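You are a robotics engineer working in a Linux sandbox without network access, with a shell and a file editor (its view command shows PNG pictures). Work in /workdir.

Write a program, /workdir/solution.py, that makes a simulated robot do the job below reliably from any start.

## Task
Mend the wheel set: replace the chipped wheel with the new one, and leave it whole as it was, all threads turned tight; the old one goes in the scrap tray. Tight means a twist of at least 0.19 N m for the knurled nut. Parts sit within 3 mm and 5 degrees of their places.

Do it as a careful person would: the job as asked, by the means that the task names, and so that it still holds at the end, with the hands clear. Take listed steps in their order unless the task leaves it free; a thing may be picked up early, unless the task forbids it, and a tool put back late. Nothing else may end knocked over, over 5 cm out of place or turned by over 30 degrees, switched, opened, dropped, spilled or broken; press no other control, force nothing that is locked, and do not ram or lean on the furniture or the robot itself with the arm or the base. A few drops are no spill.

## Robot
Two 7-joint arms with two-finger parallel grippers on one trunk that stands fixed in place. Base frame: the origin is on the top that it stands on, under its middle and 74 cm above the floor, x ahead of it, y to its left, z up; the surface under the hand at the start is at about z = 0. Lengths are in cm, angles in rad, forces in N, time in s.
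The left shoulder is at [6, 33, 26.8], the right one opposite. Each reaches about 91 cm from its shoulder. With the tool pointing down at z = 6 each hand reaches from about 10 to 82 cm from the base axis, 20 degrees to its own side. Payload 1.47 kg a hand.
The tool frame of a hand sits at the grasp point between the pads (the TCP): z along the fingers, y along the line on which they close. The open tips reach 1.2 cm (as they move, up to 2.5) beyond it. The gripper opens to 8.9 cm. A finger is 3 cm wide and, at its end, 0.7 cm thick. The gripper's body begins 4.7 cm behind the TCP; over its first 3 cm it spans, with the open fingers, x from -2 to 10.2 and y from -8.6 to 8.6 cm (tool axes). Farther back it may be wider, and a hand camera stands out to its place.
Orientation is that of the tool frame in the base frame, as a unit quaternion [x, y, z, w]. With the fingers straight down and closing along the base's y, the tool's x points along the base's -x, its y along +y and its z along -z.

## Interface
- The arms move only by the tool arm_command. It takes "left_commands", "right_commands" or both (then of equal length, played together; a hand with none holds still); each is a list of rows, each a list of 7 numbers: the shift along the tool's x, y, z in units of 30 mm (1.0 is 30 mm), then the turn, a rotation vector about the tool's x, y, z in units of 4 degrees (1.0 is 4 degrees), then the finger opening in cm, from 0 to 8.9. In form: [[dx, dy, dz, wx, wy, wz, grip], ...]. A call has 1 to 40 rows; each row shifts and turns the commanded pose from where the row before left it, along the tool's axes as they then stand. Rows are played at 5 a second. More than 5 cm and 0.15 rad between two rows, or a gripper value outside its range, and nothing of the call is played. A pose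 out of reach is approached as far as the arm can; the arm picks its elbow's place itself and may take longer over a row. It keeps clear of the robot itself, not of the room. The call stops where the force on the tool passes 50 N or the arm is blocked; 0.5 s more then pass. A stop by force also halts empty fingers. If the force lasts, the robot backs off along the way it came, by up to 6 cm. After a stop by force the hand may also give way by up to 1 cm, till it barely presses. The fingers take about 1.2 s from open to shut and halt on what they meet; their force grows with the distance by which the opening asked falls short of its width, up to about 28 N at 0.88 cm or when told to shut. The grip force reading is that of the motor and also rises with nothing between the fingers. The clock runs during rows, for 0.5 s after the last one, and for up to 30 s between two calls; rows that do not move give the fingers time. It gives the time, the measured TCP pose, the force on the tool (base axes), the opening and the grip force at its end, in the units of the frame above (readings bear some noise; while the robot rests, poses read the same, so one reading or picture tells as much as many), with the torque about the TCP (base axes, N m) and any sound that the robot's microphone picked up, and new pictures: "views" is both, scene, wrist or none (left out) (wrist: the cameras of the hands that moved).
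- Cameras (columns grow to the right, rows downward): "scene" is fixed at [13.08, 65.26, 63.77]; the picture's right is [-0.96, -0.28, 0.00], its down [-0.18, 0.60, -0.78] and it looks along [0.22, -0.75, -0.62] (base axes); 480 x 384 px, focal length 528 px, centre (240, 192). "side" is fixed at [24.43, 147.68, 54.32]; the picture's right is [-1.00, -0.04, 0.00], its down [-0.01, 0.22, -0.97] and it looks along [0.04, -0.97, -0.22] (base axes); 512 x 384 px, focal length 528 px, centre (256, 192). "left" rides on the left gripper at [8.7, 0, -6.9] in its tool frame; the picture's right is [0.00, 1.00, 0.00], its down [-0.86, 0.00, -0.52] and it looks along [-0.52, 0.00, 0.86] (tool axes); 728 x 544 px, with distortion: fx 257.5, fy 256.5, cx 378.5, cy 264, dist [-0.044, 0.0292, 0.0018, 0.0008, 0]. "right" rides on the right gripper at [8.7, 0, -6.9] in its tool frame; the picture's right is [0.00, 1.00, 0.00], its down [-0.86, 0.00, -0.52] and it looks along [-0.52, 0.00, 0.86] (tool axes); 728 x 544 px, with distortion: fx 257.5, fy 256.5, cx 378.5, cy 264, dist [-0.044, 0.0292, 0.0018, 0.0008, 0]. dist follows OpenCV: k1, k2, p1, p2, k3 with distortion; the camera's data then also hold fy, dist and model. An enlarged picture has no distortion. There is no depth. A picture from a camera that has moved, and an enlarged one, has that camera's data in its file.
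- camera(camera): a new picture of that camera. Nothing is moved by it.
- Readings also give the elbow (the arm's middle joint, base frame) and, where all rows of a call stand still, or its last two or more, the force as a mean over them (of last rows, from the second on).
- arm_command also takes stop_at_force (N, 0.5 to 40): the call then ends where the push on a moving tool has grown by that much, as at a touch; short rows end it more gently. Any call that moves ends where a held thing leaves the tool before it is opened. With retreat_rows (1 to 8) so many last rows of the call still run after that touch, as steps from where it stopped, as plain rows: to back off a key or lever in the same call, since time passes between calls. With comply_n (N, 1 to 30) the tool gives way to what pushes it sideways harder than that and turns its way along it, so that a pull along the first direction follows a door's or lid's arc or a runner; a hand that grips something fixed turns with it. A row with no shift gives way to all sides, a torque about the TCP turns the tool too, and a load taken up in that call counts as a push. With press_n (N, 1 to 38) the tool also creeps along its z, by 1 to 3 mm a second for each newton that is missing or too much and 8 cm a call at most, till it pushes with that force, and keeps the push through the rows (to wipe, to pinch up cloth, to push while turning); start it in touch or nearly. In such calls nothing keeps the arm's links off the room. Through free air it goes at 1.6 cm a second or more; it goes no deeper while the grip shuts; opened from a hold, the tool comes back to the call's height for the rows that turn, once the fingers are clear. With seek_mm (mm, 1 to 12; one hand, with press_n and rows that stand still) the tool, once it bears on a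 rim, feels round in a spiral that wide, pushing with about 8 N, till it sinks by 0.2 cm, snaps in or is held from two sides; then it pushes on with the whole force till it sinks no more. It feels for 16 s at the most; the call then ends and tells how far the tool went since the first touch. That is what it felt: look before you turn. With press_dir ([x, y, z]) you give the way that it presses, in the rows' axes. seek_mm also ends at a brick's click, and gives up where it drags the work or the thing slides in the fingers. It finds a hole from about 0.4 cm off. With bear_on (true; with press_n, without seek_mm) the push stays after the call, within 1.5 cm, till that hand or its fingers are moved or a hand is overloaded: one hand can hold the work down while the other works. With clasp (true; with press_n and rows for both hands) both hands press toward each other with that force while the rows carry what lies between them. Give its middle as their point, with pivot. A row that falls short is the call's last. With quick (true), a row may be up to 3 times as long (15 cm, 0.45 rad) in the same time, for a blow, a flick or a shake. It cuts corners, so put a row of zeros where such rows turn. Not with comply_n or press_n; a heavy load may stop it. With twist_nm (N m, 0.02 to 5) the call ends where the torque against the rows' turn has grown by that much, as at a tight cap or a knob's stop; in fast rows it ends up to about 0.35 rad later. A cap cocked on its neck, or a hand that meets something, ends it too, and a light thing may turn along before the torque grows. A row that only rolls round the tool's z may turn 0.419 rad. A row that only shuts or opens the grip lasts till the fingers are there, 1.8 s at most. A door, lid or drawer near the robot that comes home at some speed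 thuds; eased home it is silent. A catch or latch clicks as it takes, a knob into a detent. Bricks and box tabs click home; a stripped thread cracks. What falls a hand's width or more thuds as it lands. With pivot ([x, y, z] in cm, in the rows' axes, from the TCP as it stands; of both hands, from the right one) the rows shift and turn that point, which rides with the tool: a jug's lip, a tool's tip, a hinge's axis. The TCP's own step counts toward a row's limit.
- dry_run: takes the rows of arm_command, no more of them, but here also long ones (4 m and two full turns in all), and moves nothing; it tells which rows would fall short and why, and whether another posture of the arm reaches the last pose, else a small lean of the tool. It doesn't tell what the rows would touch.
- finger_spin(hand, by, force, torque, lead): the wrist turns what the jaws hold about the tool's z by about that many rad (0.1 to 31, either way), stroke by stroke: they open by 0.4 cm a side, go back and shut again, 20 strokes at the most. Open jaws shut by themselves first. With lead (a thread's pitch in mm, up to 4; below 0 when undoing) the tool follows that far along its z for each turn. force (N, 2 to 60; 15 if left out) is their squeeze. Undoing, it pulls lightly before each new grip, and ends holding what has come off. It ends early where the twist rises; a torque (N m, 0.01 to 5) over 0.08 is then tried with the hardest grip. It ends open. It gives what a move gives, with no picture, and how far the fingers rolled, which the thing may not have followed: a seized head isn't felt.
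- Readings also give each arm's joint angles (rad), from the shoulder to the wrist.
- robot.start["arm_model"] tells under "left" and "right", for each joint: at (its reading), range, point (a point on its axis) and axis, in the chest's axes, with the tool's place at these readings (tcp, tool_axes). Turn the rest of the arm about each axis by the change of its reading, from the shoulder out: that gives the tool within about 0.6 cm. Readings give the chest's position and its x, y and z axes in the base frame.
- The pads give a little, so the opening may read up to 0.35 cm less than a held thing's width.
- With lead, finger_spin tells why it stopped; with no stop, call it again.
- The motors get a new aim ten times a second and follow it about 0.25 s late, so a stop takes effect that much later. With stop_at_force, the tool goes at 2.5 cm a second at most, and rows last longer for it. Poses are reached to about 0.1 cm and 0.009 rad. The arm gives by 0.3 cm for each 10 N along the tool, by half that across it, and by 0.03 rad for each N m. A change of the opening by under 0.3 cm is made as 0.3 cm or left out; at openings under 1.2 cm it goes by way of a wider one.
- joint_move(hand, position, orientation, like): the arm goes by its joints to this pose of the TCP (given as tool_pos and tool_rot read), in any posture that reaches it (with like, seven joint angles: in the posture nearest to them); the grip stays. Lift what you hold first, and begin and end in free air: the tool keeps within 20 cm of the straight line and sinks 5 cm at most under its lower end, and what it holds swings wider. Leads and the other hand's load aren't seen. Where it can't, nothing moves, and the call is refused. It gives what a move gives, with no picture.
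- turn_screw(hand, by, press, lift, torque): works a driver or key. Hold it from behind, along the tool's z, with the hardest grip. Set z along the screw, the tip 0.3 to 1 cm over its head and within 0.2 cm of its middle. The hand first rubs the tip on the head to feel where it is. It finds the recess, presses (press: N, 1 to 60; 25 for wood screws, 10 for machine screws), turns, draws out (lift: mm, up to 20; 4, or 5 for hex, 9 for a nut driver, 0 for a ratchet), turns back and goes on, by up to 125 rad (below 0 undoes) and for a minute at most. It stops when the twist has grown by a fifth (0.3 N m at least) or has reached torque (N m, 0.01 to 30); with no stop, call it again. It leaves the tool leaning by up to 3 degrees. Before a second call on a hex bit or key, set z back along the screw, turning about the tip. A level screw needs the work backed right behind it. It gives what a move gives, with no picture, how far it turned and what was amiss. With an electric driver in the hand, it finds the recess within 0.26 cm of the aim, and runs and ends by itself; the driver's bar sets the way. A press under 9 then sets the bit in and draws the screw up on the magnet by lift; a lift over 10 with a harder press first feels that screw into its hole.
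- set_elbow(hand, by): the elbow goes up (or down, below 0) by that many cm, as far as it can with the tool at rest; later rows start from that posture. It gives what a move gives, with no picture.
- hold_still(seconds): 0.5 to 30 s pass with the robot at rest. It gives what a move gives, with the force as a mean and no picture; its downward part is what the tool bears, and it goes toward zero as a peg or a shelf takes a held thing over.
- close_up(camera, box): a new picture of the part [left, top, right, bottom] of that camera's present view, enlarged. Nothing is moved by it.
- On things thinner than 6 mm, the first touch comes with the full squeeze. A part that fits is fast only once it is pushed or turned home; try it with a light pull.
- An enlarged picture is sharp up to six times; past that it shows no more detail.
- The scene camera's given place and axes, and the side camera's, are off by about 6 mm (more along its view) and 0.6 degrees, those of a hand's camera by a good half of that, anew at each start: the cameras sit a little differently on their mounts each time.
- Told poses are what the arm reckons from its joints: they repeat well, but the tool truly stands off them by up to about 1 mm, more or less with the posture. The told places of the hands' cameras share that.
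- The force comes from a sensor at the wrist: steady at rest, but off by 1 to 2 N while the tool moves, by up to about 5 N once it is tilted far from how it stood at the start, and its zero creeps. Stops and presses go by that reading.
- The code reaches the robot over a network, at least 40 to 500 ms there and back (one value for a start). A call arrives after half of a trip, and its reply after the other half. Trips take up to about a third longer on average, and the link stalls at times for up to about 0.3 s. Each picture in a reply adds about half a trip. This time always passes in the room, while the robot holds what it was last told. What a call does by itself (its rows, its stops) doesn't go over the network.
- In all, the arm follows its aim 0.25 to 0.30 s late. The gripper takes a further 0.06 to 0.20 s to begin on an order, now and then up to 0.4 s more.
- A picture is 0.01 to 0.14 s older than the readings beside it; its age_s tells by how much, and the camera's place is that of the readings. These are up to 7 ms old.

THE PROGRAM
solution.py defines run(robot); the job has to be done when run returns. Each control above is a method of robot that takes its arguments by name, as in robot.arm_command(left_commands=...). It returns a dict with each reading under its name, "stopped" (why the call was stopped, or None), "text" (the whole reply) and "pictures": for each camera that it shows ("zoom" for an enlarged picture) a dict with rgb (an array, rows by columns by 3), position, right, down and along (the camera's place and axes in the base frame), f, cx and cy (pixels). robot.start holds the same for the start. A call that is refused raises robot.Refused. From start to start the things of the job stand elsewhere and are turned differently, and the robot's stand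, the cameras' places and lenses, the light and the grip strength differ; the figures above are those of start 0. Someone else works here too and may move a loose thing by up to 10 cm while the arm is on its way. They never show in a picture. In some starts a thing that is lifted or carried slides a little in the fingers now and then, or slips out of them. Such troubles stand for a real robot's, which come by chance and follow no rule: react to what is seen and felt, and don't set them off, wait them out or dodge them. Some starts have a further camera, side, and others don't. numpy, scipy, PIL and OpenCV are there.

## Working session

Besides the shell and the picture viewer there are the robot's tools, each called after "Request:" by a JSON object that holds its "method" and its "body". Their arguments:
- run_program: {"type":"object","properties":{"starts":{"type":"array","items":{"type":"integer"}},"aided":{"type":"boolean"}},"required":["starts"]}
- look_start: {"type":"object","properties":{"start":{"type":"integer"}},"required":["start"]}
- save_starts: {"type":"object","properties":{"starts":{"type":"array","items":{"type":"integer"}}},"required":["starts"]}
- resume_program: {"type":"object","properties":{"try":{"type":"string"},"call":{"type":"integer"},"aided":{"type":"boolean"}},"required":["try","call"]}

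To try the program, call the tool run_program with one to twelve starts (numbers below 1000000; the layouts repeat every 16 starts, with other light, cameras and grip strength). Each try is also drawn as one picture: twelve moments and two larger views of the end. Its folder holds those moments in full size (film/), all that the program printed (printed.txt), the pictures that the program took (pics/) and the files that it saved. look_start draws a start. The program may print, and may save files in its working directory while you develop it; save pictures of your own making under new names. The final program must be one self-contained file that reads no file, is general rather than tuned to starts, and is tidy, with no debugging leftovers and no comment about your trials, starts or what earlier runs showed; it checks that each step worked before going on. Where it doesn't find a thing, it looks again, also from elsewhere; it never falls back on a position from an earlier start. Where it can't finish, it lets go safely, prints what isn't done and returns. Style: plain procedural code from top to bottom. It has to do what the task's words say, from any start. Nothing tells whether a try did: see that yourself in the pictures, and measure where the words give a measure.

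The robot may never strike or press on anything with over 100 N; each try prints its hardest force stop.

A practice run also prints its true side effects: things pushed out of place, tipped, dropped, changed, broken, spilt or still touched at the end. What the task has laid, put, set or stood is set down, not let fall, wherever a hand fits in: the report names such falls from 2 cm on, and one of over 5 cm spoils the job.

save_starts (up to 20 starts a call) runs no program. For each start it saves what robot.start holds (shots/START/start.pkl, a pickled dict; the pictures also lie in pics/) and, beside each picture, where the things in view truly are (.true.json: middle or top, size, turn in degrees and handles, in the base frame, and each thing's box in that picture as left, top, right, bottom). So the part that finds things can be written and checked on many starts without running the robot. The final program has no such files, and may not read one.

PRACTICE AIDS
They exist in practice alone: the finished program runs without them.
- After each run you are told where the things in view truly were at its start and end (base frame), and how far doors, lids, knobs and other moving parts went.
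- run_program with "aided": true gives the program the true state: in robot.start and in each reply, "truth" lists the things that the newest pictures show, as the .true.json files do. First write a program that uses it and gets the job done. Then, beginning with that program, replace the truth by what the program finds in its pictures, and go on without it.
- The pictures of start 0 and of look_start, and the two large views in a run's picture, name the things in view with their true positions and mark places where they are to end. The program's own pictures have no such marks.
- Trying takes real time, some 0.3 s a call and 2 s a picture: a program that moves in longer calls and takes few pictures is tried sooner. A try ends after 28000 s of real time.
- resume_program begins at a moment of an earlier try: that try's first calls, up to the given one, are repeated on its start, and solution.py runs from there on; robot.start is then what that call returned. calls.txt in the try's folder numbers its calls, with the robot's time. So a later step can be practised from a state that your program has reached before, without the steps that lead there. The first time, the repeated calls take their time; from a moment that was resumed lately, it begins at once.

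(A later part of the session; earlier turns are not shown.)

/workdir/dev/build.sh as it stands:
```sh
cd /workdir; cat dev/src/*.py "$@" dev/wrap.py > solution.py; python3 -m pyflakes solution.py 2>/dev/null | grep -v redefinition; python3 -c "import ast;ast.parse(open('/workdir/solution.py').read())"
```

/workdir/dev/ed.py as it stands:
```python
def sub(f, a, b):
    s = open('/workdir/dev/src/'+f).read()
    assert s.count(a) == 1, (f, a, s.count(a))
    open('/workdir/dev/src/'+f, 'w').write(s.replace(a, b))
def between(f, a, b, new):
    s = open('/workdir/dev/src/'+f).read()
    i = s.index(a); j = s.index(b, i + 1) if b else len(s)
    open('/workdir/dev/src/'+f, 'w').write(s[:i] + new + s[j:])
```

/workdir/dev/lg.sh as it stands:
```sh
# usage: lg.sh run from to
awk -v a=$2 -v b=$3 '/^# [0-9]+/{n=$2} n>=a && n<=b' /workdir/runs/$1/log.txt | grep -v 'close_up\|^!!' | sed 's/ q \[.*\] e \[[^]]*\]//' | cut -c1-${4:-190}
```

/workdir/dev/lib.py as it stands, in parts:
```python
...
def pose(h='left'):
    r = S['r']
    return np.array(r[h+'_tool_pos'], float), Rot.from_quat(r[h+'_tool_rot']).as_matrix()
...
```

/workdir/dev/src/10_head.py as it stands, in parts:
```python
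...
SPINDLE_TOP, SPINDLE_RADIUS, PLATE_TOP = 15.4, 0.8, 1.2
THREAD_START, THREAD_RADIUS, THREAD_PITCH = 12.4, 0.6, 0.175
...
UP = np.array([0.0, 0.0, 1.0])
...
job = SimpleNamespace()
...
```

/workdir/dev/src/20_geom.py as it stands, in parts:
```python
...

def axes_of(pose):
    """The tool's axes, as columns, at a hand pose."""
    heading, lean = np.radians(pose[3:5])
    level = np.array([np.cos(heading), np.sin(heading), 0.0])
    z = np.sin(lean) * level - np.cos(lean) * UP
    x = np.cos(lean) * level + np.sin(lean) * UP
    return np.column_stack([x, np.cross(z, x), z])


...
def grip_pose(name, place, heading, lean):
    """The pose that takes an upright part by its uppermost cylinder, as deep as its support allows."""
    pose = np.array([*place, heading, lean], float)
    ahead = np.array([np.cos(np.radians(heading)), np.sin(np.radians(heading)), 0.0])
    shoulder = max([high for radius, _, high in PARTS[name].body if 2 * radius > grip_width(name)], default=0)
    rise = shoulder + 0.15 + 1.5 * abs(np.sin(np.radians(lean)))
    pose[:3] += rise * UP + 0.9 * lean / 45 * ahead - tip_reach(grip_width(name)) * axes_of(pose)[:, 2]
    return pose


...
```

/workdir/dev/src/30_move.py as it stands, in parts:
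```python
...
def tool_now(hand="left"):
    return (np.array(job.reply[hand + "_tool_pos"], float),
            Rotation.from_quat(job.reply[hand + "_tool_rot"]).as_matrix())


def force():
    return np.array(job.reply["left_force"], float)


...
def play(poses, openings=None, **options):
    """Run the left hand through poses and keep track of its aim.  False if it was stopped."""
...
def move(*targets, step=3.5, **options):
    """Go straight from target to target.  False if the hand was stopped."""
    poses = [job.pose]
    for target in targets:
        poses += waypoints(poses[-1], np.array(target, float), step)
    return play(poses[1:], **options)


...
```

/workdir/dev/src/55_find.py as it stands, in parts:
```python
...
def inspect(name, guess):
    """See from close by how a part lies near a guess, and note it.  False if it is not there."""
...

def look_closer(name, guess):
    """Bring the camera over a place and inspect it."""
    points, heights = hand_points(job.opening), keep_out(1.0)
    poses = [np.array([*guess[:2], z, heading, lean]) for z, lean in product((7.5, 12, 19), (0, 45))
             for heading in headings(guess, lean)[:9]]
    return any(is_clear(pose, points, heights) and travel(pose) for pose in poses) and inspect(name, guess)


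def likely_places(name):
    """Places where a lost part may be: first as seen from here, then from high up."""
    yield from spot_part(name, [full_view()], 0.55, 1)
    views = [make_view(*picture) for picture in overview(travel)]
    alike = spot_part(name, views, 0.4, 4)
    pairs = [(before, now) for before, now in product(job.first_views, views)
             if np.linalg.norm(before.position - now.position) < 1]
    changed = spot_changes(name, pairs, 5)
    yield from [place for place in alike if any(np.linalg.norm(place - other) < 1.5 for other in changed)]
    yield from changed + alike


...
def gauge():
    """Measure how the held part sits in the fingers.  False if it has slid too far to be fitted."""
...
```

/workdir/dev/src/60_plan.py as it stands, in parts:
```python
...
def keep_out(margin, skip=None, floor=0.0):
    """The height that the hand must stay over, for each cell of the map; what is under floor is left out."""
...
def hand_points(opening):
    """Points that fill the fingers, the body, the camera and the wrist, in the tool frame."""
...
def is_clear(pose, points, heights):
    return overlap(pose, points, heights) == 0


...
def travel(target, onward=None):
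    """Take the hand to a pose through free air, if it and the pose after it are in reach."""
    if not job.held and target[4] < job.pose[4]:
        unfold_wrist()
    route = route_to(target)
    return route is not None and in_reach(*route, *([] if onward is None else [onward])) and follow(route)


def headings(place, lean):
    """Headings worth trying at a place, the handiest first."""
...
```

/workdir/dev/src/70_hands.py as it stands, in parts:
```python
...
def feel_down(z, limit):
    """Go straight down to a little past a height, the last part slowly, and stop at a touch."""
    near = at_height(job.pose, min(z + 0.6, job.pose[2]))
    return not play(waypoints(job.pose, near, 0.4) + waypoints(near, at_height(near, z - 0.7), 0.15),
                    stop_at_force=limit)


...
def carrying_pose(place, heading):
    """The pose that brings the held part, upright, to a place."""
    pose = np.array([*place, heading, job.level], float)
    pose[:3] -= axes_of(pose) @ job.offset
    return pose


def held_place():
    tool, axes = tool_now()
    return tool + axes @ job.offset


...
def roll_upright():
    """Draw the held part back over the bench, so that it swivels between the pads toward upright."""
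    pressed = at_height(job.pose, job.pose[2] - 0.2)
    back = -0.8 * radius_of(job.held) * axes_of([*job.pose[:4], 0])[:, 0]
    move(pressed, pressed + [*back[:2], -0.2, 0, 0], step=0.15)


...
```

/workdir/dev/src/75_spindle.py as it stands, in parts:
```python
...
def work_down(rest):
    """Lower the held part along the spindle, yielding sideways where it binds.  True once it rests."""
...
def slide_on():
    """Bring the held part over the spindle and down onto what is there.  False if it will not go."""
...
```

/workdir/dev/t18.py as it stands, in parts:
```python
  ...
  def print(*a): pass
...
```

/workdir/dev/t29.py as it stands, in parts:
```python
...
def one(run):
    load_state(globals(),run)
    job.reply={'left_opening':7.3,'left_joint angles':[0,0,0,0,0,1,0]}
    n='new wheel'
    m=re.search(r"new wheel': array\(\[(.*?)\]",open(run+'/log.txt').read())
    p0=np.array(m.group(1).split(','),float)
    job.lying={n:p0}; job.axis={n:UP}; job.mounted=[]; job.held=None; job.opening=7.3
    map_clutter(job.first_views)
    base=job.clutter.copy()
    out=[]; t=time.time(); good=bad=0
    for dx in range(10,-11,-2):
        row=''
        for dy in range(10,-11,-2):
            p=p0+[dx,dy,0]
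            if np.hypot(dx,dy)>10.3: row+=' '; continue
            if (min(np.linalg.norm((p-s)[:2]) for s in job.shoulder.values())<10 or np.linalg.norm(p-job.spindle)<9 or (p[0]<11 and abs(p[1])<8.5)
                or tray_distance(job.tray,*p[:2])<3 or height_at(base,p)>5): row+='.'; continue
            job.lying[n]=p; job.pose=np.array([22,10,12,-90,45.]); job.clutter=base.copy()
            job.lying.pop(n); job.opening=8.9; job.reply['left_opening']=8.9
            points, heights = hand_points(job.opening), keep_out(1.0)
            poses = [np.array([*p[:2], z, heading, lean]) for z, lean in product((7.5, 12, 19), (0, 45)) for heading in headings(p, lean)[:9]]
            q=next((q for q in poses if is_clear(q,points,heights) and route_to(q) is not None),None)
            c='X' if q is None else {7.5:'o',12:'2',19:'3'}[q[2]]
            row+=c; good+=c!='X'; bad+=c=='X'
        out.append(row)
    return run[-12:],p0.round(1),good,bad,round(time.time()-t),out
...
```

```bash
cd /workdir; sh dev/lg.sh 026_start119 300 410 170 | grep -v "gauge\|^# [0-9]* work_down" | cut -c1-150; sh dev/lg.sh 026_start119 152 170 170; sh dev/lg.sh 026_start119 140 152 170 | tail -12
```

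```text
# 301 feel_down<work_down<slide_on t490 [21.25, -9.29, 14.79] az-106/45 F [-0.4, -0.2, -0.6] Tz 0.0 o 3.16 28.0 TOUCH 3 : 
   work_down short spacer over rest 7.51 [-0.4 -0.5 -0.2]
# 304 feel_down<work_down<slide_on t493 [21.2, -9.36, 14.58] az-106/45 F [0.6, -4.1, -5.8] Tz 0.0 o 3.16 27.7 TOUCH 4 : 
   work_down short spacer over rest 7.31 [ 0.6 -4.4 -5.4]
# 307 feel_down<work_down<slide_on t495 [21.23, -9.38, 14.74] az-106/45 F [-1.5, 1.6, -0.1] Tz -0.03 o 3.16 28.1 TOUCH 4 : 
   work_down short spacer over rest 7.55 [-1.5  1.3  0.3]
# 310 slide_on<put_on t499 [21.22, -9.3, 19.48] az-106/45 F [0.2, -0.1, -0.6] Tz -0.02 o 3.16 27.6  
# 312 slide_on<put_on t500 [21.16, -9.2, 19.12] az-106/45 F [0.1, -0.1, -0.3] Tz 0.0 o 3.16 27.6  
# 313 feel_down<work_down<slide_on t503 [21.2, -9.3, 14.5] az-106/45 F [0.1, -0.1, 0.6] Tz -0.02 o 3.16 27.5 TOUCH 14  
   work_down short spacer over rest 7.29 [0.  0.  0.9]
# 316 feel_down<work_down<slide_on t505 [21.19, -9.29, 14.5] az-106/45 F [0.4, -0.5, 0.6] Tz 0.0 o 3.16 27.4 TOUCH 3 : 
   work_down short spacer over rest 7.28 [ 0.3 -0.4  0.9]
# 319 feel_down<work_down<slide_on t508 [21.2, -9.29, 14.47] az-106/45 F [0.4, -0.4, 0.5] Tz 0.01 o 3.16 27.8 TOUCH 4 : 
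   work_down short spacer over rest 7.26 [ 0.3 -0.3  0.8]
# 322 feel_down<work_down<slide_on t510 [21.19, -9.29, 14.47] az-106/45 F [0.4, -0.3, 0.2] Tz 0.01 o 3.16 28.0 TOUCH 4 : 
   work_down short spacer over rest 7.25 [ 0.3 -0.2  0.5]
# 325 feel_down<work_down<slide_on t513 [21.2, -9.3, 14.45] az-106/45 F [0.5, 0.0, -0.1] Tz 0.0 o 3.16 27.3 TOUCH 4 : 
   work_down short spacer over rest 7.24 [0.4 0.1 0.2]
# 328 feel_down<work_down<slide_on t515 [21.19, -9.3, 14.44] az-106/45 F [0.7, -0.4, 0.2] Tz 0.0 o 3.16 28.0 TOUCH 4 : 
   work_down short spacer over rest 7.23 [ 0.6 -0.3  0.5]
# 331 feel_down<work_down<slide_on t518 [21.19, -9.3, 14.42] az-106/45 F [0.8, 0.1, -0.2] Tz -0.01 o 3.16 27.8 TOUCH 4 : 
   work_down short spacer over rest 7.21 [0.7 0.2 0.1]
# 334 slide_on<put_on t521 [21.31, -9.36, 19.43] az-106/45 F [0.1, -0.1, -0.4] Tz -0.01 o 3.16 27.9  
# 336 slide_on<put_on t522 [21.23, -9.21, 19.08] az-106/45 F [0.0, -0.1, -0.3] Tz 0.0 o 3.16 28.0  
# 337 feel_down<work_down<slide_on t526 [21.22, -9.3, 14.37] az-106/45 F [-0.8, -2.5, -0.1] Tz -0.01 o 3.16 28.4 TOUCH 15  
   work_down short spacer over rest 7.17 [-0.8 -2.4  0.2]
# 340 feel_down<work_down<slide_on t528 [21.23, -9.31, 14.36] az-106/45 F [-0.3, -0.4, 0.4] Tz -0.01 o 3.16 28.0 TOUCH 3 : 
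   work_down short spacer over rest 7.16 [-0.3 -0.3  0.7]
# 343 feel_down<work_down<slide_on t531 [21.23, -9.32, 14.34] az-106/45 F [-0.2, -0.5, -0.4] Tz -0.03 o 3.16 28.4 TOUCH 4 : 
   work_down short spacer over rest 7.14 [-0.2 -0.4 -0.1]
# 346 feel_down<work_down<slide_on t533 [21.22, -9.28, 14.33] az-106/45 F [-0.4, -0.4, -0.4] Tz 0.0 o 3.16 27.8 TOUCH 4 : 
   work_down short spacer over rest 7.13 [-0.4 -0.3 -0.1]
# 349 feel_down<work_down<slide_on t536 [21.22, -9.28, 14.28] az-106/45 F [-0.2, -0.4, -0.5] Tz -0.02 o 3.16 27.4 TOUCH 4 : 
   work_down short spacer over rest 7.08 [-0.2 -0.3 -0.2]
# 352 feel_down<work_down<slide_on t538 [21.22, -9.27, 14.22] az-106/45 F [-0.3, -0.1, -0.7] Tz -0.02 o 3.16 27.7 TOUCH 4 : 
   work_down short spacer over rest 7.02 [-0.3  0.  -0.4]
# 355 feel_down<work_down<slide_on t541 [21.22, -9.26, 13.87] az-106/45 F [0.8, -1.8, -7.2] Tz 0.02 o 3.16 27.8 TOUCH 4 : 
   work_down short spacer over rest 6.67 [ 0.8 -1.7 -6.9]
# 358 slide_on<put_on t546 [21.25, -9.3, 19.61] az-106/45 F [0.2, -0.2, -0.4] Tz -0.02 o 3.16 27.8  
# 360 slide_on<put_on t547 [21.21, -9.41, 19.33] az-106/45 F [0.0, -0.2, -0.3] Tz 0.0 o 3.16 27.7  
# 361 feel_down<work_down<slide_on t550 [21.21, -9.45, 14.85] az-106/45 F [0.0, 0.4, 0.1] Tz -0.02 o 3.16 28.4 TOUCH 13  
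   work_down short spacer over rest 7.67 [0.  0.6 0.4]
# 364 feel_down<work_down<slide_on t553 [21.19, -9.41, 14.81] az-106/45 F [-0.1, 0.7, 0.4] Tz 0.01 o 3.16 28.0 TOUCH 3 : 
   work_down short spacer over rest 7.62 [-0.1  0.9  0.7]
# 367 feel_down<work_down<slide_on t555 [21.2, -9.4, 14.77] az-106/45 F [0.0, 0.6, 0.2] Tz 0.0 o 3.16 28.3 TOUCH 3 : 
   work_down short spacer over rest 7.58 [0.  0.8 0.5]
# 370 feel_down<work_down<slide_on t558 [21.19, -9.44, 14.7] az-106/45 F [-0.1, -0.3, -0.3] Tz 0.0 o 3.16 28.3 TOUCH 4 : 
   work_down short spacer over rest 7.51 [-0.1 -0.1  0. ]
# 373 feel_down<work_down<slide_on t560 [21.19, -9.4, 14.66] az-106/45 F [0.3, 0.9, -0.1] Tz 0.0 o 3.16 27.9 TOUCH 3 : 
   work_down short spacer over rest 7.47 [0.3 1.1 0.2]
# 376 feel_down<work_down<slide_on t562 [21.19, -9.44, 14.7] az-106/45 F [-0.5, 0.2, -0.4] Tz -0.01 o 3.16 27.7 TOUCH 4 : 
   work_down short spacer over rest 7.51 [-0.5  0.4 -0.1]
# 379 feel_down<work_down<slide_on t565 [21.2, -9.34, 14.45] az-106/45 F [0.0, 0.1, 0.5] Tz -0.02 o 3.16 27.9 TOUCH 5 : 
   work_down short spacer over rest 7.29 [0.  0.3 0.8]
# 382 slide_on<put_on t569 [21.24, -9.4, 19.34] az-106/45 F [0.0, -0.3, -0.3] Tz 0.0 o 3.16 27.6  
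   trouble the short spacer does not go on the spindle
# 384 follow<travel<set_down t573 [11.82, -18.05, 5.81] az-179/45 F [-0.2, -0.5, -0.3] Tz -0.05 o 3.16 28.0  
# 386 feel_down<set_down<put_aside t577 [11.86, -18.06, 2.95] az-179/45 F [0.1, -0.4, 0.9] Tz -0.05 o 3.16 27.8 TOUCH 12  
   set_down short spacer [ 11.09 -18.06   0.21]
# 387 set_fingers<let_go<set_down t578 [11.86, -18.06, 2.94] az-179/45 F [0.1, -0.5, 0.4] Tz -0.05 o 4.84 0.1  
# 388 rise<set_down<put_aside t580 [11.86, -18.05, 6.96] az-179/45 F [0.0, -0.7, 0.7] Tz -0.07 o 4.84 0.0  
   inspect short spacer [ 11.21 -18.02   0.  ] axis [-0. -0.  1.] ev 18.2 support 1.00 True
# 391 follow<travel<pick_up t581 [12.06, -18.03, 6.9] az-179/45 F [-0.3, -0.5, 0.2] Tz -0.05 o 4.84 0.0  
   inspect short spacer [ 11.22 -18.03   0.  ] axis [-0. -0.  1.] ev 18.2 support 1.00 True
# 393 pick_up<fetch<put_on t582 [12.06, -18.08, 5.35] az-179/45 F [-0.2, -0.2, 0.4] Tz -0.01 o 4.84 0.2  
# 394 pick_up<fetch<put_on t584 [12.0, -18.05, 2.92] az-180/45 F [-0.1, -0.5, 0.5] Tz -0.04 o 4.84 0.0  
# 395 set_fingers<take_hold<pick_up t585 [12.01, -18.06, 2.91] az-180/45 F [-0.2, -0.6, 0.6] Tz -0.04 o 3.16 28.0  
# 396 rise<pick_up<fetch t586 [11.99, -18.07, 5.42] az-180/45 F [-0.2, -0.2, -0.2] Tz -0.02 o 3.16 28.4  
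# 398 follow<travel<spindle_heading t590 [21.21, -9.24, 19.48] az-106/45 F [-0.2, -0.2, -0.4] Tz 0.02 o 3.16 28.1  
# 400 slide_on<put_on t591 [21.27, -9.18, 18.98] az-106/45 F [0.1, -0.1, -0.3] Tz -0.01 o 3.16 27.7  
# 401 feel_down<work_down<slide_on t594 [21.25, -9.2, 14.88] az-106/45 F [0.1, 0.7, -0.8] Tz 0.01 o 3.16 27.8 TOUCH 13  
   work_down short spacer over rest 7.73 [ 0.   0.8 -0.5]
# 404 feel_down<work_down<slide_on t597 [21.23, -9.21, 14.86] az-106/45 F [0.2, 0.6, -0.6] Tz 0.0 o 3.16 28.0 TOUCH 3 : 
   work_down short spacer over rest 7.59 [ 0.1  0.7 -0.3]
# 407 feel_down<work_down<slide_on t604 [21.27, -9.19, 7.31] az-106/45 F [-0.1, 0.0, 0.4] Tz 0.01 o 3.16 27.8 TOUCH 26  
   work_down short spacer over rest 0.04 [-0.2  0.1  0.7]
# 408 set_fingers<let_go<put_on t605 [21.26, -9.19, 7.3] az-106/45 F [0.0, -0.1, 0.3] Tz 0.01 o 4.84 0.0  
# 410 follow<travel<spindle_heading t606 [21.21, -9.19, 20.26] az-106/45 F [0.5, -0.1, 0.1] Tz -0.04 o 4.84 0.0  
   inspect white wheel [ 9.11 12.01  0.  ] axis [-0.  0.  1.] ev 17.0 support 0.79 True
== take_off short spacer
# 154 follow<travel<spindle_heading t289 [21.26, -9.24, 20.29] az-106/45 F [-0.1, 0.2, -0.2] Tz 0.01 o 4.93 0.1  
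   onspindle short spacer [21.02 -9.92  4.51] off [-0.02  0.04  0.11] support 0.90 True
# 156 grip_on_spindle<take_off t295 [21.29, -9.25, 7.38] az-106/45 F [0.0, 0.1, 0.0] Tz 0.0 o 4.93 0.0  
# 157 set_fingers<take_hold<grip_on_spindle t296 [21.25, -9.23, 7.37] az-106/45 F [-1.3, 0.7, 0.4] Tz 0.0 o 3.16 28.3  
# 158 lift_off<take_off t302 [21.32, -9.22, 19.74] az-106/45 F [0.1, 0.1, -0.6] Tz 0.0 o 3.16 28.2  
   gauge short spacer shift [ 0.07  0.01 -0.08] world [-0.    0.01  0.11] pitch 1.3 support 0.97
# 161 follow<travel<set_down t307 [28.91, 22.83, 6.36] az-80/45 F [-0.1, 0.2, -0.8] Tz 0.02 o 3.16 28.3  
   gauge short spacer shift [ 0.12  0.01 -0.08] world [-0.   -0.03  0.14] pitch 0.2 support 0.95
# 163 feel_down<set_down<put_aside t310 [28.96, 22.79, 2.97] az-81/45 F [0.1, 0.2, 0.2] Tz 0.01 o 3.16 27.7 TOUCH 12  
   set_down short spacer [29.09 22.01  0.26]
# 164 set_fingers<let_go<set_down t311 [28.96, 22.78, 2.97] az-81/45 F [-0.1, 0.1, 0.0] Tz 0.02 o 4.87 0.0  
# 165 rise<set_down<put_aside t313 [28.9, 22.82, 6.95] az-81/45 F [0.1, 0.2, 0.1] Tz 0.0 o 4.87 0.1  
   inspect short spacer [29.11 22.02  0.  ] axis [-0. -0.  1.] ev 15.8 support 0.99 True
== take_off chipped wheel
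# 167 dry NO in_reach<travel<spindle_heading left hand would fall short: row 3, 4, 5, 6 (row 3: the arm would meet the robot's body; short by 2.8 cm and 0.035 rad; anothe
# 169 follow<travel<spindle_heading t316 [21.37, -9.68, 19.99] az-126/45 F [-0.1, 0.0, 0.1] Tz 0.01 o 7.28 0.1  
   onspindle chipped wheel [21.04 -9.91  2.87] off [-0.    0.04  0.07] support 0.69 True
# 142 grip_on_spindle<take_off t266 [21.18, -9.48, 8.22] az-106/45 F [0.0, 0.1, 0.0] Tz 0.01 o 7.28 0.0  
# 143 set_fingers<take_hold<grip_on_spindle t268 [21.18, -9.47, 8.23] az-106/45 F [0.1, 0.1, 0.4] Tz 0.01 o 5.6 27.3  
# 144 lift_off<take_off t273 [21.23, -9.51, 19.12] az-106/45 F [0.0, 0.2, -0.9] Tz 0.01 o 5.6 27.3  
   gauge white wheel shift [0.03 0.01 0.03] world [-0.02 -0.04  0.  ] pitch 2.5 support 0.92
# 147 follow<travel<set_down t277 [9.64, 12.1, 5.74] az-177/45 F [-0.3, -0.2, -0.5] Tz 0.0 o 5.6 27.3  
   gauge white wheel shift [ 0.05  0.   -0.09] world [0.03 0.   0.09] pitch 0.1 support 0.89
# 149 feel_down<set_down<put_aside t280 [9.62, 12.05, 2.62] az-177/45 F [-0.1, -0.3, 0.9] Tz 0.0 o 5.6 27.3 TOUCH 12  
   set_down white wheel [ 9.09 12.03  0.09]
# 150 set_fingers<let_go<set_down t282 [9.62, 12.05, 2.61] az-177/45 F [0.0, -0.1, 0.3] Tz 0.0 o 7.31 0.0  
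# 151 rise<set_down<put_aside t283 [9.61, 12.04, 6.65] az-177/45 F [-0.1, 0.0, 0.1] Tz 0.0 o 7.31 0.1  
   inspect white wheel [ 9.11 12.01  0.  ] axis [-0.  0.  1.] ev 17.0 support 0.79 True
== take_off short spacer
```

```bash
cd /workdir; cat dev/exp6.py dev/par.py dev/wrap.py; sed -n 225,245p runs/026_start119/calls.txt | cut -c1-150; grep -h "work_down" runs/026_*/log.txt | grep "over rest" | awk '{for(i=1;i<=NF;i++) if($i=="rest") r=$(i+1); n=$2" "$3; if (r>0.35) c[n]++; else d[n]++} END{for(k in d) print k, d[k], c[k]}'
```

```text
import pickle as _pk
def run(robot):
    st = _pk.load(open(STATE, 'rb'))
    job.robot, job.reply = robot, robot.start
    for k, v in st.items():
        if k != 'rng': setattr(job, k, v)
    point, axes = job.aim = tool_now()
    heading = np.degrees(np.arctan2(axes[1, 0], axes[0, 0]))
    job.pose = np.array([*point, (heading + 250) % 360 - 250, np.degrees(np.arccos(-axes[2, 2]))])
    job.held, job.opening = None, 8.9
    real = robot.start
    robot.start = dict(real, pictures=_pk.load(open('/workdir/shots/%s/start.pkl' % NUMBER, 'rb'))['pictures'])
    try:
        for name in TODO:
            job.watch = name
            print("==", name)
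            put_on(name)
    except Trouble as e:
        print("Stopped", e)
    stand_clear()
STATE, NUMBER, TODO = "/workdir/runs/022_start14/state.pkl", 14, ["nut"]


# ======================= development logging only
import sys as _sys, pickle as _pickle, builtins as _b
np.set_printoptions(precision=2, suppress=True, linewidth=200)
_log = open('log.txt', 'w', buffering=1)
def print(*a):
    _b.print(*a, file=_log)
    if str(a[0]).startswith(('Stopped', 'The hand', '!!')): _b.print(*a)
class _Log:
    def __init__(s, robot):
        s._r = robot; s.start = robot.start; s.Refused = robot.Refused; s.n = 0
    def __getattr__(s, name):
        fn = getattr(s._r, name)
        def call(**kw):
            r = fn(**kw); s.n += 1
            f = _sys._getframe(1); names = []
            while f and f.f_code.co_name != 'run':
                names.append(f.f_code.co_name); f = f.f_back
            tag = '<'.join([n for n in names if n not in ('play', 'move', 'persist', '<listcomp>', '<genexpr>', '<lambda>')][:3])
            if name == 'dry_run':
                if 'every row is in reach' not in r['text']: print('#', s.n, 'dry NO', tag, r['text'][:130].replace('\n', ' '))
            elif name in ('camera', 'close_up'):
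                print('#', s.n, name, tag)
                for th in r.get('truth') or []:
                    if name == 'close_up' and getattr(job, 'watch', '?') in th['name']: print('   TRUE', th['name'], th.get('centre'), 'tilt', th.get('tilt'), 'yaw', th.get('yaw'), th.get('foot_top_z'))
            else:
                t = r['text']
                extra = [l[:150] for l in t.split('\n') if l.startswith('heard') or 'reach' in l or (name == 'set_elbow' and ':' not in l[:25])]
                st = (r['stopped'] or '').replace('(left hand)', '')
                if 'as much as was asked' in st: st = 'TOUCH' + st[14:18]
                elif st: print('!!', s.n, tag, job.held, st[:100])
                R = Rotation.from_quat(r['left_tool_rot']).as_matrix()
                print('#', s.n, tag if name == 'arm_command' else name, 't%.0f' % r['clock'], r['left_tool_pos'], 'az%.0f/%.0f' % (np.degrees(np.arctan2(R[1, 0], R[0, 0])), np.degrees(np.arccos(np.clip(-R[2, 2], -1, 1)))), 'F', r['left_force'], 'Tz', r['left_ft_torque'][2], 'o', r['left_opening'], r['left_gripper_force'], 'q', np.round(r['left_joint angles'], 1), 'e', np.round(r['left_elbow']).astype(int), st[:200], extra or '')
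                if name == 'arm_command':
                    try: _pickle.dump({k: v for k, v in vars(job).items() if k not in ('robot', 'reply')}, open('state.pkl', 'wb'))
                    except Exception as e: print('nopickle', e)
            return r
        return call
_run = run
def run(robot):
    _run(_Log(robot))
225 411.0 s arm_command
226 411.1 s dry_run
227 412.9 s arm_command
228 413.0 s close_up
229 413.2 s dry_run
230 418.2 s arm_command
231 420.2 s set_elbow
232 420.3 s close_up
233 421.3 s arm_command
234 423.3 s arm_command
235 424.8 s arm_command
236 426.0 s arm_command
237 426.2 s dry_run
238 430.4 s arm_command
239 430.5 s close_up
240 432.2 s arm_command
241 435.3 s arm_command
242 435.5 s close_up
243 436.4 s arm_command
244 437.8 s arm_command
245 437.9 s close_up
new wheel 11 4
short spacer 11 65
cap over 11 16
nut over 11 1
white wheel 11 9
green wheel 11 9
long spacer 11 19
flange over 10 14
```

```bash
cd /workdir/dev; cat > e1.py <<'E'
from ed import *
between('75_spindle.py', "def work_down(rest):", "def slide_on():", '''def work_down(rest):
    """Lower the held part along the spindle, twisting it and yielding sideways where it binds.

    True once it rests.
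    """
    free, heading = force(), job.pose[3]
    for limit in (6, 8, 8, 11, 11, 14, 14):
        feel_down(job.pose[2] + rest - held_place()[2], limit)
        print("   work_down", job.held, "over rest %.2f" % (held_place()[2] - rest), force() - free)  # DEV
        if held_place()[2] > rest + 0.35:
            gauge()
        if held_place()[2] < rest + 0.35:
            return held_place()[2] > rest - 0.6
        if held_place()[2] > SPINDLE_TOP - 0.2:
            break
        place = job.pose[:3] + axes_of(job.pose) @ job.offset
        if place[2] < THREAD_START + 0.2 and job.level > 20:
            play([carrying_pose(place - 0.2 * UP, heading + turn) for turn in (0, 3, 6, 3, 0, -3, -6, -3, 0)])
            print("   twisted", "over rest %.2f" % (held_place()[2] - rest), force() - free)  # DEV
            if force()[2] - free[2] < 3:
                continue
        move(carrying_pose(place + [*(0.015 * (force() - free)[:2]), 0.3], heading))
    return False


''')
E
python3 e1.py; cat > exp7.py <<'E'
import pickle as _pk
def run(robot):
    st = _pk.load(open('/workdir/runs/026_start119/state.pkl', 'rb'))
    job.robot, job.reply = robot, robot.start
    for k, v in st.items():
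        if k != 'rng': setattr(job, k, v)
    point, axes = job.aim = tool_now()
    job.pose = np.array([*point, -105.6, 45])
    job.held, job.opening, job.level, job.askew = 'short spacer', 0.0, 45, False
    job.mounted = ['new wheel']
    job.offset = -grip_pose(job.held, np.zeros(3), 0, 45)[:3] @ axes_of([0, 0, 0, 0, 45])
    robot.start = dict(robot.start, pictures=_pk.load(open('/workdir/shots/7/start.pkl', 'rb'))['pictures'])
    for k in range(5):
        print("== try", slide_on())
        move(carrying_pose(job.spindle + (SPINDLE_TOP + 1.2) * UP, job.pose[3]), step=0.5)
E
cd ..; ls shots; sh dev/build.sh dev/exp7.py
```

```text
0
1
10
11
12
13
14
15
2
3
4
5
6
7
8
9
```

Request:
{"method": "resume_program", "body": {"try": "026_start119", "call": 238}}

```text
start 119: the program ran to its end; ended at 524 s after 41 calls; force stops 0; side effects: gw short is still touched; picture: runs/027_start119/film.png
truly, at the start (base frame, cm): new wheel middle [8.9, -14.0, 0.8], turned 57.0 degrees; white wheel middle [21.0, -10.0, 6.4], turned -90.0 degrees; long spacer middle [21.0, -10.0, 8.2], turned -90.0 degrees; green wheel middle [21.0, -10.0, 10.0], turned -90.0 degrees; clamping flange middle [21.0, -10.0, 11.6], turned -90.0 degrees; knurled nut middle [21.0, -10.0, 13.3], turned -90.0 degrees; thread cap middle [21.0, -10.0, 15.2], turned -90.0 degrees; chipped wheel middle [21.0, -10.0, 3.6], turned -90.0 degrees; scrap tray top [22.0, 10.0, 0.4], turned -90.0 degrees; leaflet middle [45.2, 1.5, 13.3], turned -90.0 degrees; scrap tray middle [22.0, 10.0, 1.4], turned -90.0 degrees
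truly, at the end (base frame, cm): new wheel middle [21.0, -10.0, 3.6], turned 152.0 degrees; short spacer middle [21.0, -9.8, 17.2], turned -92.0 degrees; white wheel middle [9.1, 12.0, 0.8], turned -161.0 degrees; long spacer middle [24.0, -32.0, 1.0], turned -154.0 degrees; green wheel middle [20.0, -25.0, 0.8], turned -135.0 degrees; clamping flange middle [31.0, -30.0, 0.8], turned -91.0 degrees; knurled nut middle [26.0, -22.0, 0.8], turned 33.0 degrees; thread cap middle [28.1, -17.1, 0.9], turned -55.0 degrees; chipped wheel middle [22.0, 9.5, 1.2], turned -20.0 degrees; scrap tray top [22.0, 10.0, 0.4], turned -90.0 degrees; scrap tray middle [22.0, 10.0, 1.4], turned -90.0 degrees; leaflet middle [45.2, 1.5, 13.3], turned -90.0 degrees
```

```bash
cd /workdir; grep -v "close_up\|gauge" runs/027_start119/log.txt | sed 's/ q \[.*\] e \[[^]]*\]//' | cut -c1-160
```

```text
# 2 follow<travel<spindle_heading t432 [21.3, -9.22, 19.54] az-106/45 F [0.2, 0.0, -0.7] Tz -0.02 o 3.16 27.9  
# 4 slide_on t433 [21.19, -9.21, 19.16] az-106/45 F [0.1, 0.2, -0.4] Tz 0.0 o 3.16 27.9  
# 5 feel_down<work_down<slide_on t440 [21.26, -9.23, 7.38] az-106/45 F [0.1, 0.5, 0.1] Tz 0.0 o 3.16 27.6 TOUCH 33  
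   work_down short spacer over rest 0.13 [0.  0.3 0.5]
== try True
# 6  t446 [21.24, -9.26, 19.43] az-106/45 F [0.2, 0.1, -0.6] Tz -0.02 o 3.16 28.1  
# 9 slide_on t447 [21.23, -9.27, 19.15] az-106/45 F [0.1, 0.1, -0.6] Tz 0.0 o 3.16 28.2  
# 10 feel_down<work_down<slide_on t450 [21.2, -9.29, 14.95] az-106/45 F [0.0, 0.2, -0.4] Tz 0.01 o 3.16 27.6 TOUCH 13  
   work_down short spacer over rest 7.59 [-0.1  0.1  0.2]
# 12 work_down<slide_on t453 [21.24, -9.26, 14.76] az-106/45 F [0.1, 0.4, -0.5] Tz 0.0 o 3.16 27.9  
   twisted over rest 7.41 [0.  0.3 0.1]
# 13 feel_down<work_down<slide_on t454 [21.23, -9.25, 14.14] az-106/45 F [0.7, -0.3, -4.2] Tz 0.01 o 3.16 27.7 TOUCH 4 : 
   work_down short spacer over rest 6.79 [ 0.6 -0.4 -3.6]
# 15 work_down<slide_on t457 [21.22, -9.24, 14.11] az-106/45 F [-0.1, 0.4, -0.6] Tz 0.0 o 3.16 27.8  
   twisted over rest 6.74 [-0.2  0.3  0. ]
# 16 feel_down<work_down<slide_on t458 [21.22, -9.25, 14.04] az-106/45 F [0.1, 0.2, -0.6] Tz 0.0 o 3.16 28.2 TOUCH 2 : 
   work_down short spacer over rest 6.67 [0.  0.1 0. ]
# 18 work_down<slide_on t461 [21.22, -9.23, 13.93] az-106/45 F [0.1, 0.4, -0.3] Tz 0.01 o 3.16 27.5  
   twisted over rest 6.57 [0.  0.3 0.3]
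# 19 feel_down<work_down<slide_on t466 [21.27, -9.24, 7.34] az-106/45 F [-0.2, 0.6, 0.8] Tz 0.01 o 3.16 27.7 TOUCH 24  
   work_down short spacer over rest -0.02 [-0.3  0.5  1.4]
== try True
# 20  t472 [21.24, -9.25, 19.69] az-106/45 F [-0.2, 0.1, -0.3] Tz 0.02 o 3.16 27.6  
# 23 slide_on t473 [21.19, -9.25, 19.25] az-106/45 F [-0.1, 0.0, -0.4] Tz 0.02 o 3.16 27.7  
# 24 feel_down<work_down<slide_on t476 [21.21, -9.28, 14.94] az-106/45 F [-0.1, 0.4, -0.1] Tz -0.01 o 3.16 27.7 TOUCH 13  
   work_down short spacer over rest 7.60 [0.  0.4 0.3]
# 26 work_down<slide_on t479 [21.25, -9.26, 14.72] az-106/45 F [-0.1, 0.2, -0.6] Tz 0.01 o 3.16 27.6  
   twisted over rest 7.38 [ 0.   0.2 -0.2]
# 27 feel_down<work_down<slide_on t484 [21.26, -9.25, 7.36] az-106/45 F [-0.1, 0.3, 0.4] Tz -0.01 o 3.16 28.2 TOUCH 24  
   work_down short spacer over rest 0.02 [0.  0.3 0.8]
== try True
# 28  t490 [21.18, -9.19, 19.38] az-106/45 F [0.1, 0.2, -0.7] Tz 0.0 o 3.16 28.1  
# 31 slide_on t491 [21.3, -9.24, 19.11] az-106/45 F [-0.1, 0.1, -0.5] Tz 0.02 o 3.16 28.1  
# 32 feel_down<work_down<slide_on t499 [21.25, -9.25, 7.33] az-106/45 F [0.2, 0.2, 0.5] Tz 0.0 o 3.16 28.0 TOUCH 37  
   work_down short spacer over rest 0.03 [0.3 0.1 1. ]
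== try True
# 33  t505 [21.28, -9.27, 19.42] az-106/45 F [0.0, -0.3, -0.4] Tz 0.0 o 3.16 27.4  
# 36 slide_on t506 [21.22, -9.21, 19.04] az-105/45 F [0.0, 0.1, -0.6] Tz 0.01 o 3.16 27.8  
# 37 feel_down<work_down<slide_on t509 [21.22, -9.27, 14.92] az-105/45 F [-0.2, 0.7, -0.6] Tz 0.0 o 3.16 27.7 TOUCH 12  
   work_down short spacer over rest 7.61 [-0.2  0.6  0. ]
# 39 work_down<slide_on t512 [21.2, -9.27, 14.81] az-106/45 F [0.1, -0.2, -0.6] Tz -0.01 o 3.16 27.7  
   twisted over rest 7.48 [ 0.1 -0.3  0. ]
# 40 feel_down<work_down<slide_on t518 [21.24, -9.24, 7.34] az-106/45 F [0.1, 0.0, 0.2] Tz 0.01 o 3.16 28.0 TOUCH 26  
   work_down short spacer over rest 0.01 [ 0.1 -0.1  0.8]
== try True
# 41  t524 [21.24, -9.02, 19.56] az-106/45 F [0.0, -0.1, -0.6] Tz 0.0 o 3.16 28.0  
```

```bash
cd /workdir/dev; cat > e1.py <<'E'
from ed import *
sub('75_spindle.py', "(0, 3, 6, 3, 0, -3, -6, -3, 0)", "(0, 2.5, 5, 2.5, 0, -2.5, -5, -2.5, 0)")
between('55_find.py', "def look_closer(name, guess):", "def likely_places(name):", '''def viewing_poses(place):
    """Poses from which the camera sees a place well, the nearest first."""
    for (z, short), lean in product(((7.5, 0), (7.5, 5), (12, 0), (12, 8), (19, 0), (19, 10)), (0, 45)):
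        for heading in headings(place, lean)[:9]:
            yield np.array([*(place - short * level_direction(heading))[:2], z, heading, lean])


def look_closer(name, guess):
    """Bring the camera near a place and inspect it."""
    points, heights = hand_points(job.opening), keep_out(1.0)
    there = any(is_clear(pose, points, heights) and travel(pose) for pose in viewing_poses(guess))
    return there and inspect(name, guess)


''')
sub('20_geom.py', '''def axes_of(pose):
    """The tool's axes, as columns, at a hand pose."""
    heading, lean = np.radians(pose[3:5])
    level = np.array([np.cos(heading), np.sin(heading), 0.0])
''', '''def level_direction(heading):
    return np.array([np.cos(np.radians(heading)), np.sin(np.radians(heading)), 0.0])


def axes_of(pose):
    """The tool's axes, as columns, at a hand pose."""
    level, lean = level_direction(pose[3]), np.radians(pose[4])
''')
sub('20_geom.py', '''    ahead = np.array([np.cos(np.radians(heading)), np.sin(np.radians(heading)), 0.0])
''', '')
sub('20_geom.py', "0.9 * lean / 45 * ahead -", "0.9 * lean / 45 * level_direction(heading) -")
sub('70_hands.py', "axes_of([*job.pose[:4], 0])[:, 0]", "level_direction(job.pose[3])")
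E
python3 e1.py; cd ..; python3 - <<'E'
s=open('dev/t29.py').read()
a=s.index("            poses = [np"); b=s.index("            q=next")
s=s[:a]+"            poses=viewing_poses(p)\n"+s[b:]
open('dev/t29.py','w').write(s)
E
OMP_NUM_THREADS=1 timeout 570 python3 dev/t29.py; sh dev/build.sh
```

```text
026_start100 [ 23.8 -23.4   0. ] 74 0 5
026_start102 [ 27.3 -22.8   0. ] 76 0 4
026_start104 [ 24.9 -10.    0. ] 50 0 2
026_start106 [  2.1 -21.4   0. ] 61 3 21
026_start107 [ 21.8 -24.7   0. ] 74 0 6
026_start108 [  7.7 -17.2   0. ] 66 0 9
026_start111 [ 28.6 -25.6   0. ] 86 0 4
026_start113 [ 32.8 -25.4   0. ] 72 0 2
026_start114 [ 15.2 -19.    0. ] 54 0 3
026_start115 [ 13.  -23.2   0. ] 55 0 3
026_start119 [  8.8 -14.1   0. ] 56 0 7
026_start126 [ 27.  -35.6   0. ] 89 0 8
    ooo     |     ooo     |     ooo     |     ooo     |     ooo     |     ..o     |     ooo     |     ooo     |     .oo     |     ooo     |     ...     |     ooo    
  ooooooo   |   ooooooo   |   ooooooo   |   ooooo..   |   ooooooo   |   ....ooo   |   ooooooo   |   ooooooo   |   ...oooo   |   .oooooo   |   .....oo   |   ooooooo  
 ooooooooo  |  ooooooooo  |  ooooooooo  |  ooo2o....  |  ooooooooo  |  ...oooooo  |  ooooooooo  |  ooooooooo  |  .....oooo  |  ..ooooooo  |  ......ooo  |  ooooooooo 
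 .oooooooo  |  ooooooooo  |  ooooooooo  |  ooooo....  |  .oooooooo  |  oooooooo.  |  ooooooooo  |  ooooooooo  |  ....ooooo  |  ..ooooooo  |  o...ooooo  |  ooooooooo 
...oooooooo | .oooooooooo | ooooooooooo | 22oooo..... | ..ooooooooo | .oooooooo.. | ooooooooooo | ooooooooooo | .....oooooo | ..oooooo... | ...oooooooo | ooooooooooo
...oooooooo | ..ooooooooo | ...oooo..oo | 22ooooo.... | ...oooooooo | .ooooooo... | ooooooooooo | ooooooooooo | ....ooooooo | .oooooo.... | ...ooooo2o. | ooooooooooo
...oooooooo | ...oooooooo | ...oo...... | 2oooooo.... | ...oooooooo | .ooooooo... | .oooooooooo | ooooooooooo | ...oooooo.. | oooooo..... | ...ooooooo. | ooooooooooo
 ..ooooooo  |  ..ooooooo  |  ..o......  |  oooooo2..  |  .oooooooo  |  22oooooo.  |  .oooooooo  |  ....ooooo  |  .oooooo..  |  ooooo....  |  ..ooooooo  |  ooooooooo 
 ..ooooooo  |  ...oooooo  |  ..o......  |  ooooo233X  |  .ooooooo.  |  32oooooo.  |  .oooooooo  |  .....oooo  |  ..ooooo..  |  oooo.....  |  ..22ooooo  |  ooooooooo 
  .oooooo   |   ..ooooo   |   .o.....   |   oooooXX   |   ooooo..   |   2oooooo   |   ooooooo   |   .....oo   |   oo2ooo.   |   ooo....   |   .22oooo   |   ooooooo  
    ooo     |     ooo     |     ...     |     ooo     |     oo.     |     ooo     |     ooo     |     ...     |     ooo     |     oo.     |     2oo     |     ooo    
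```

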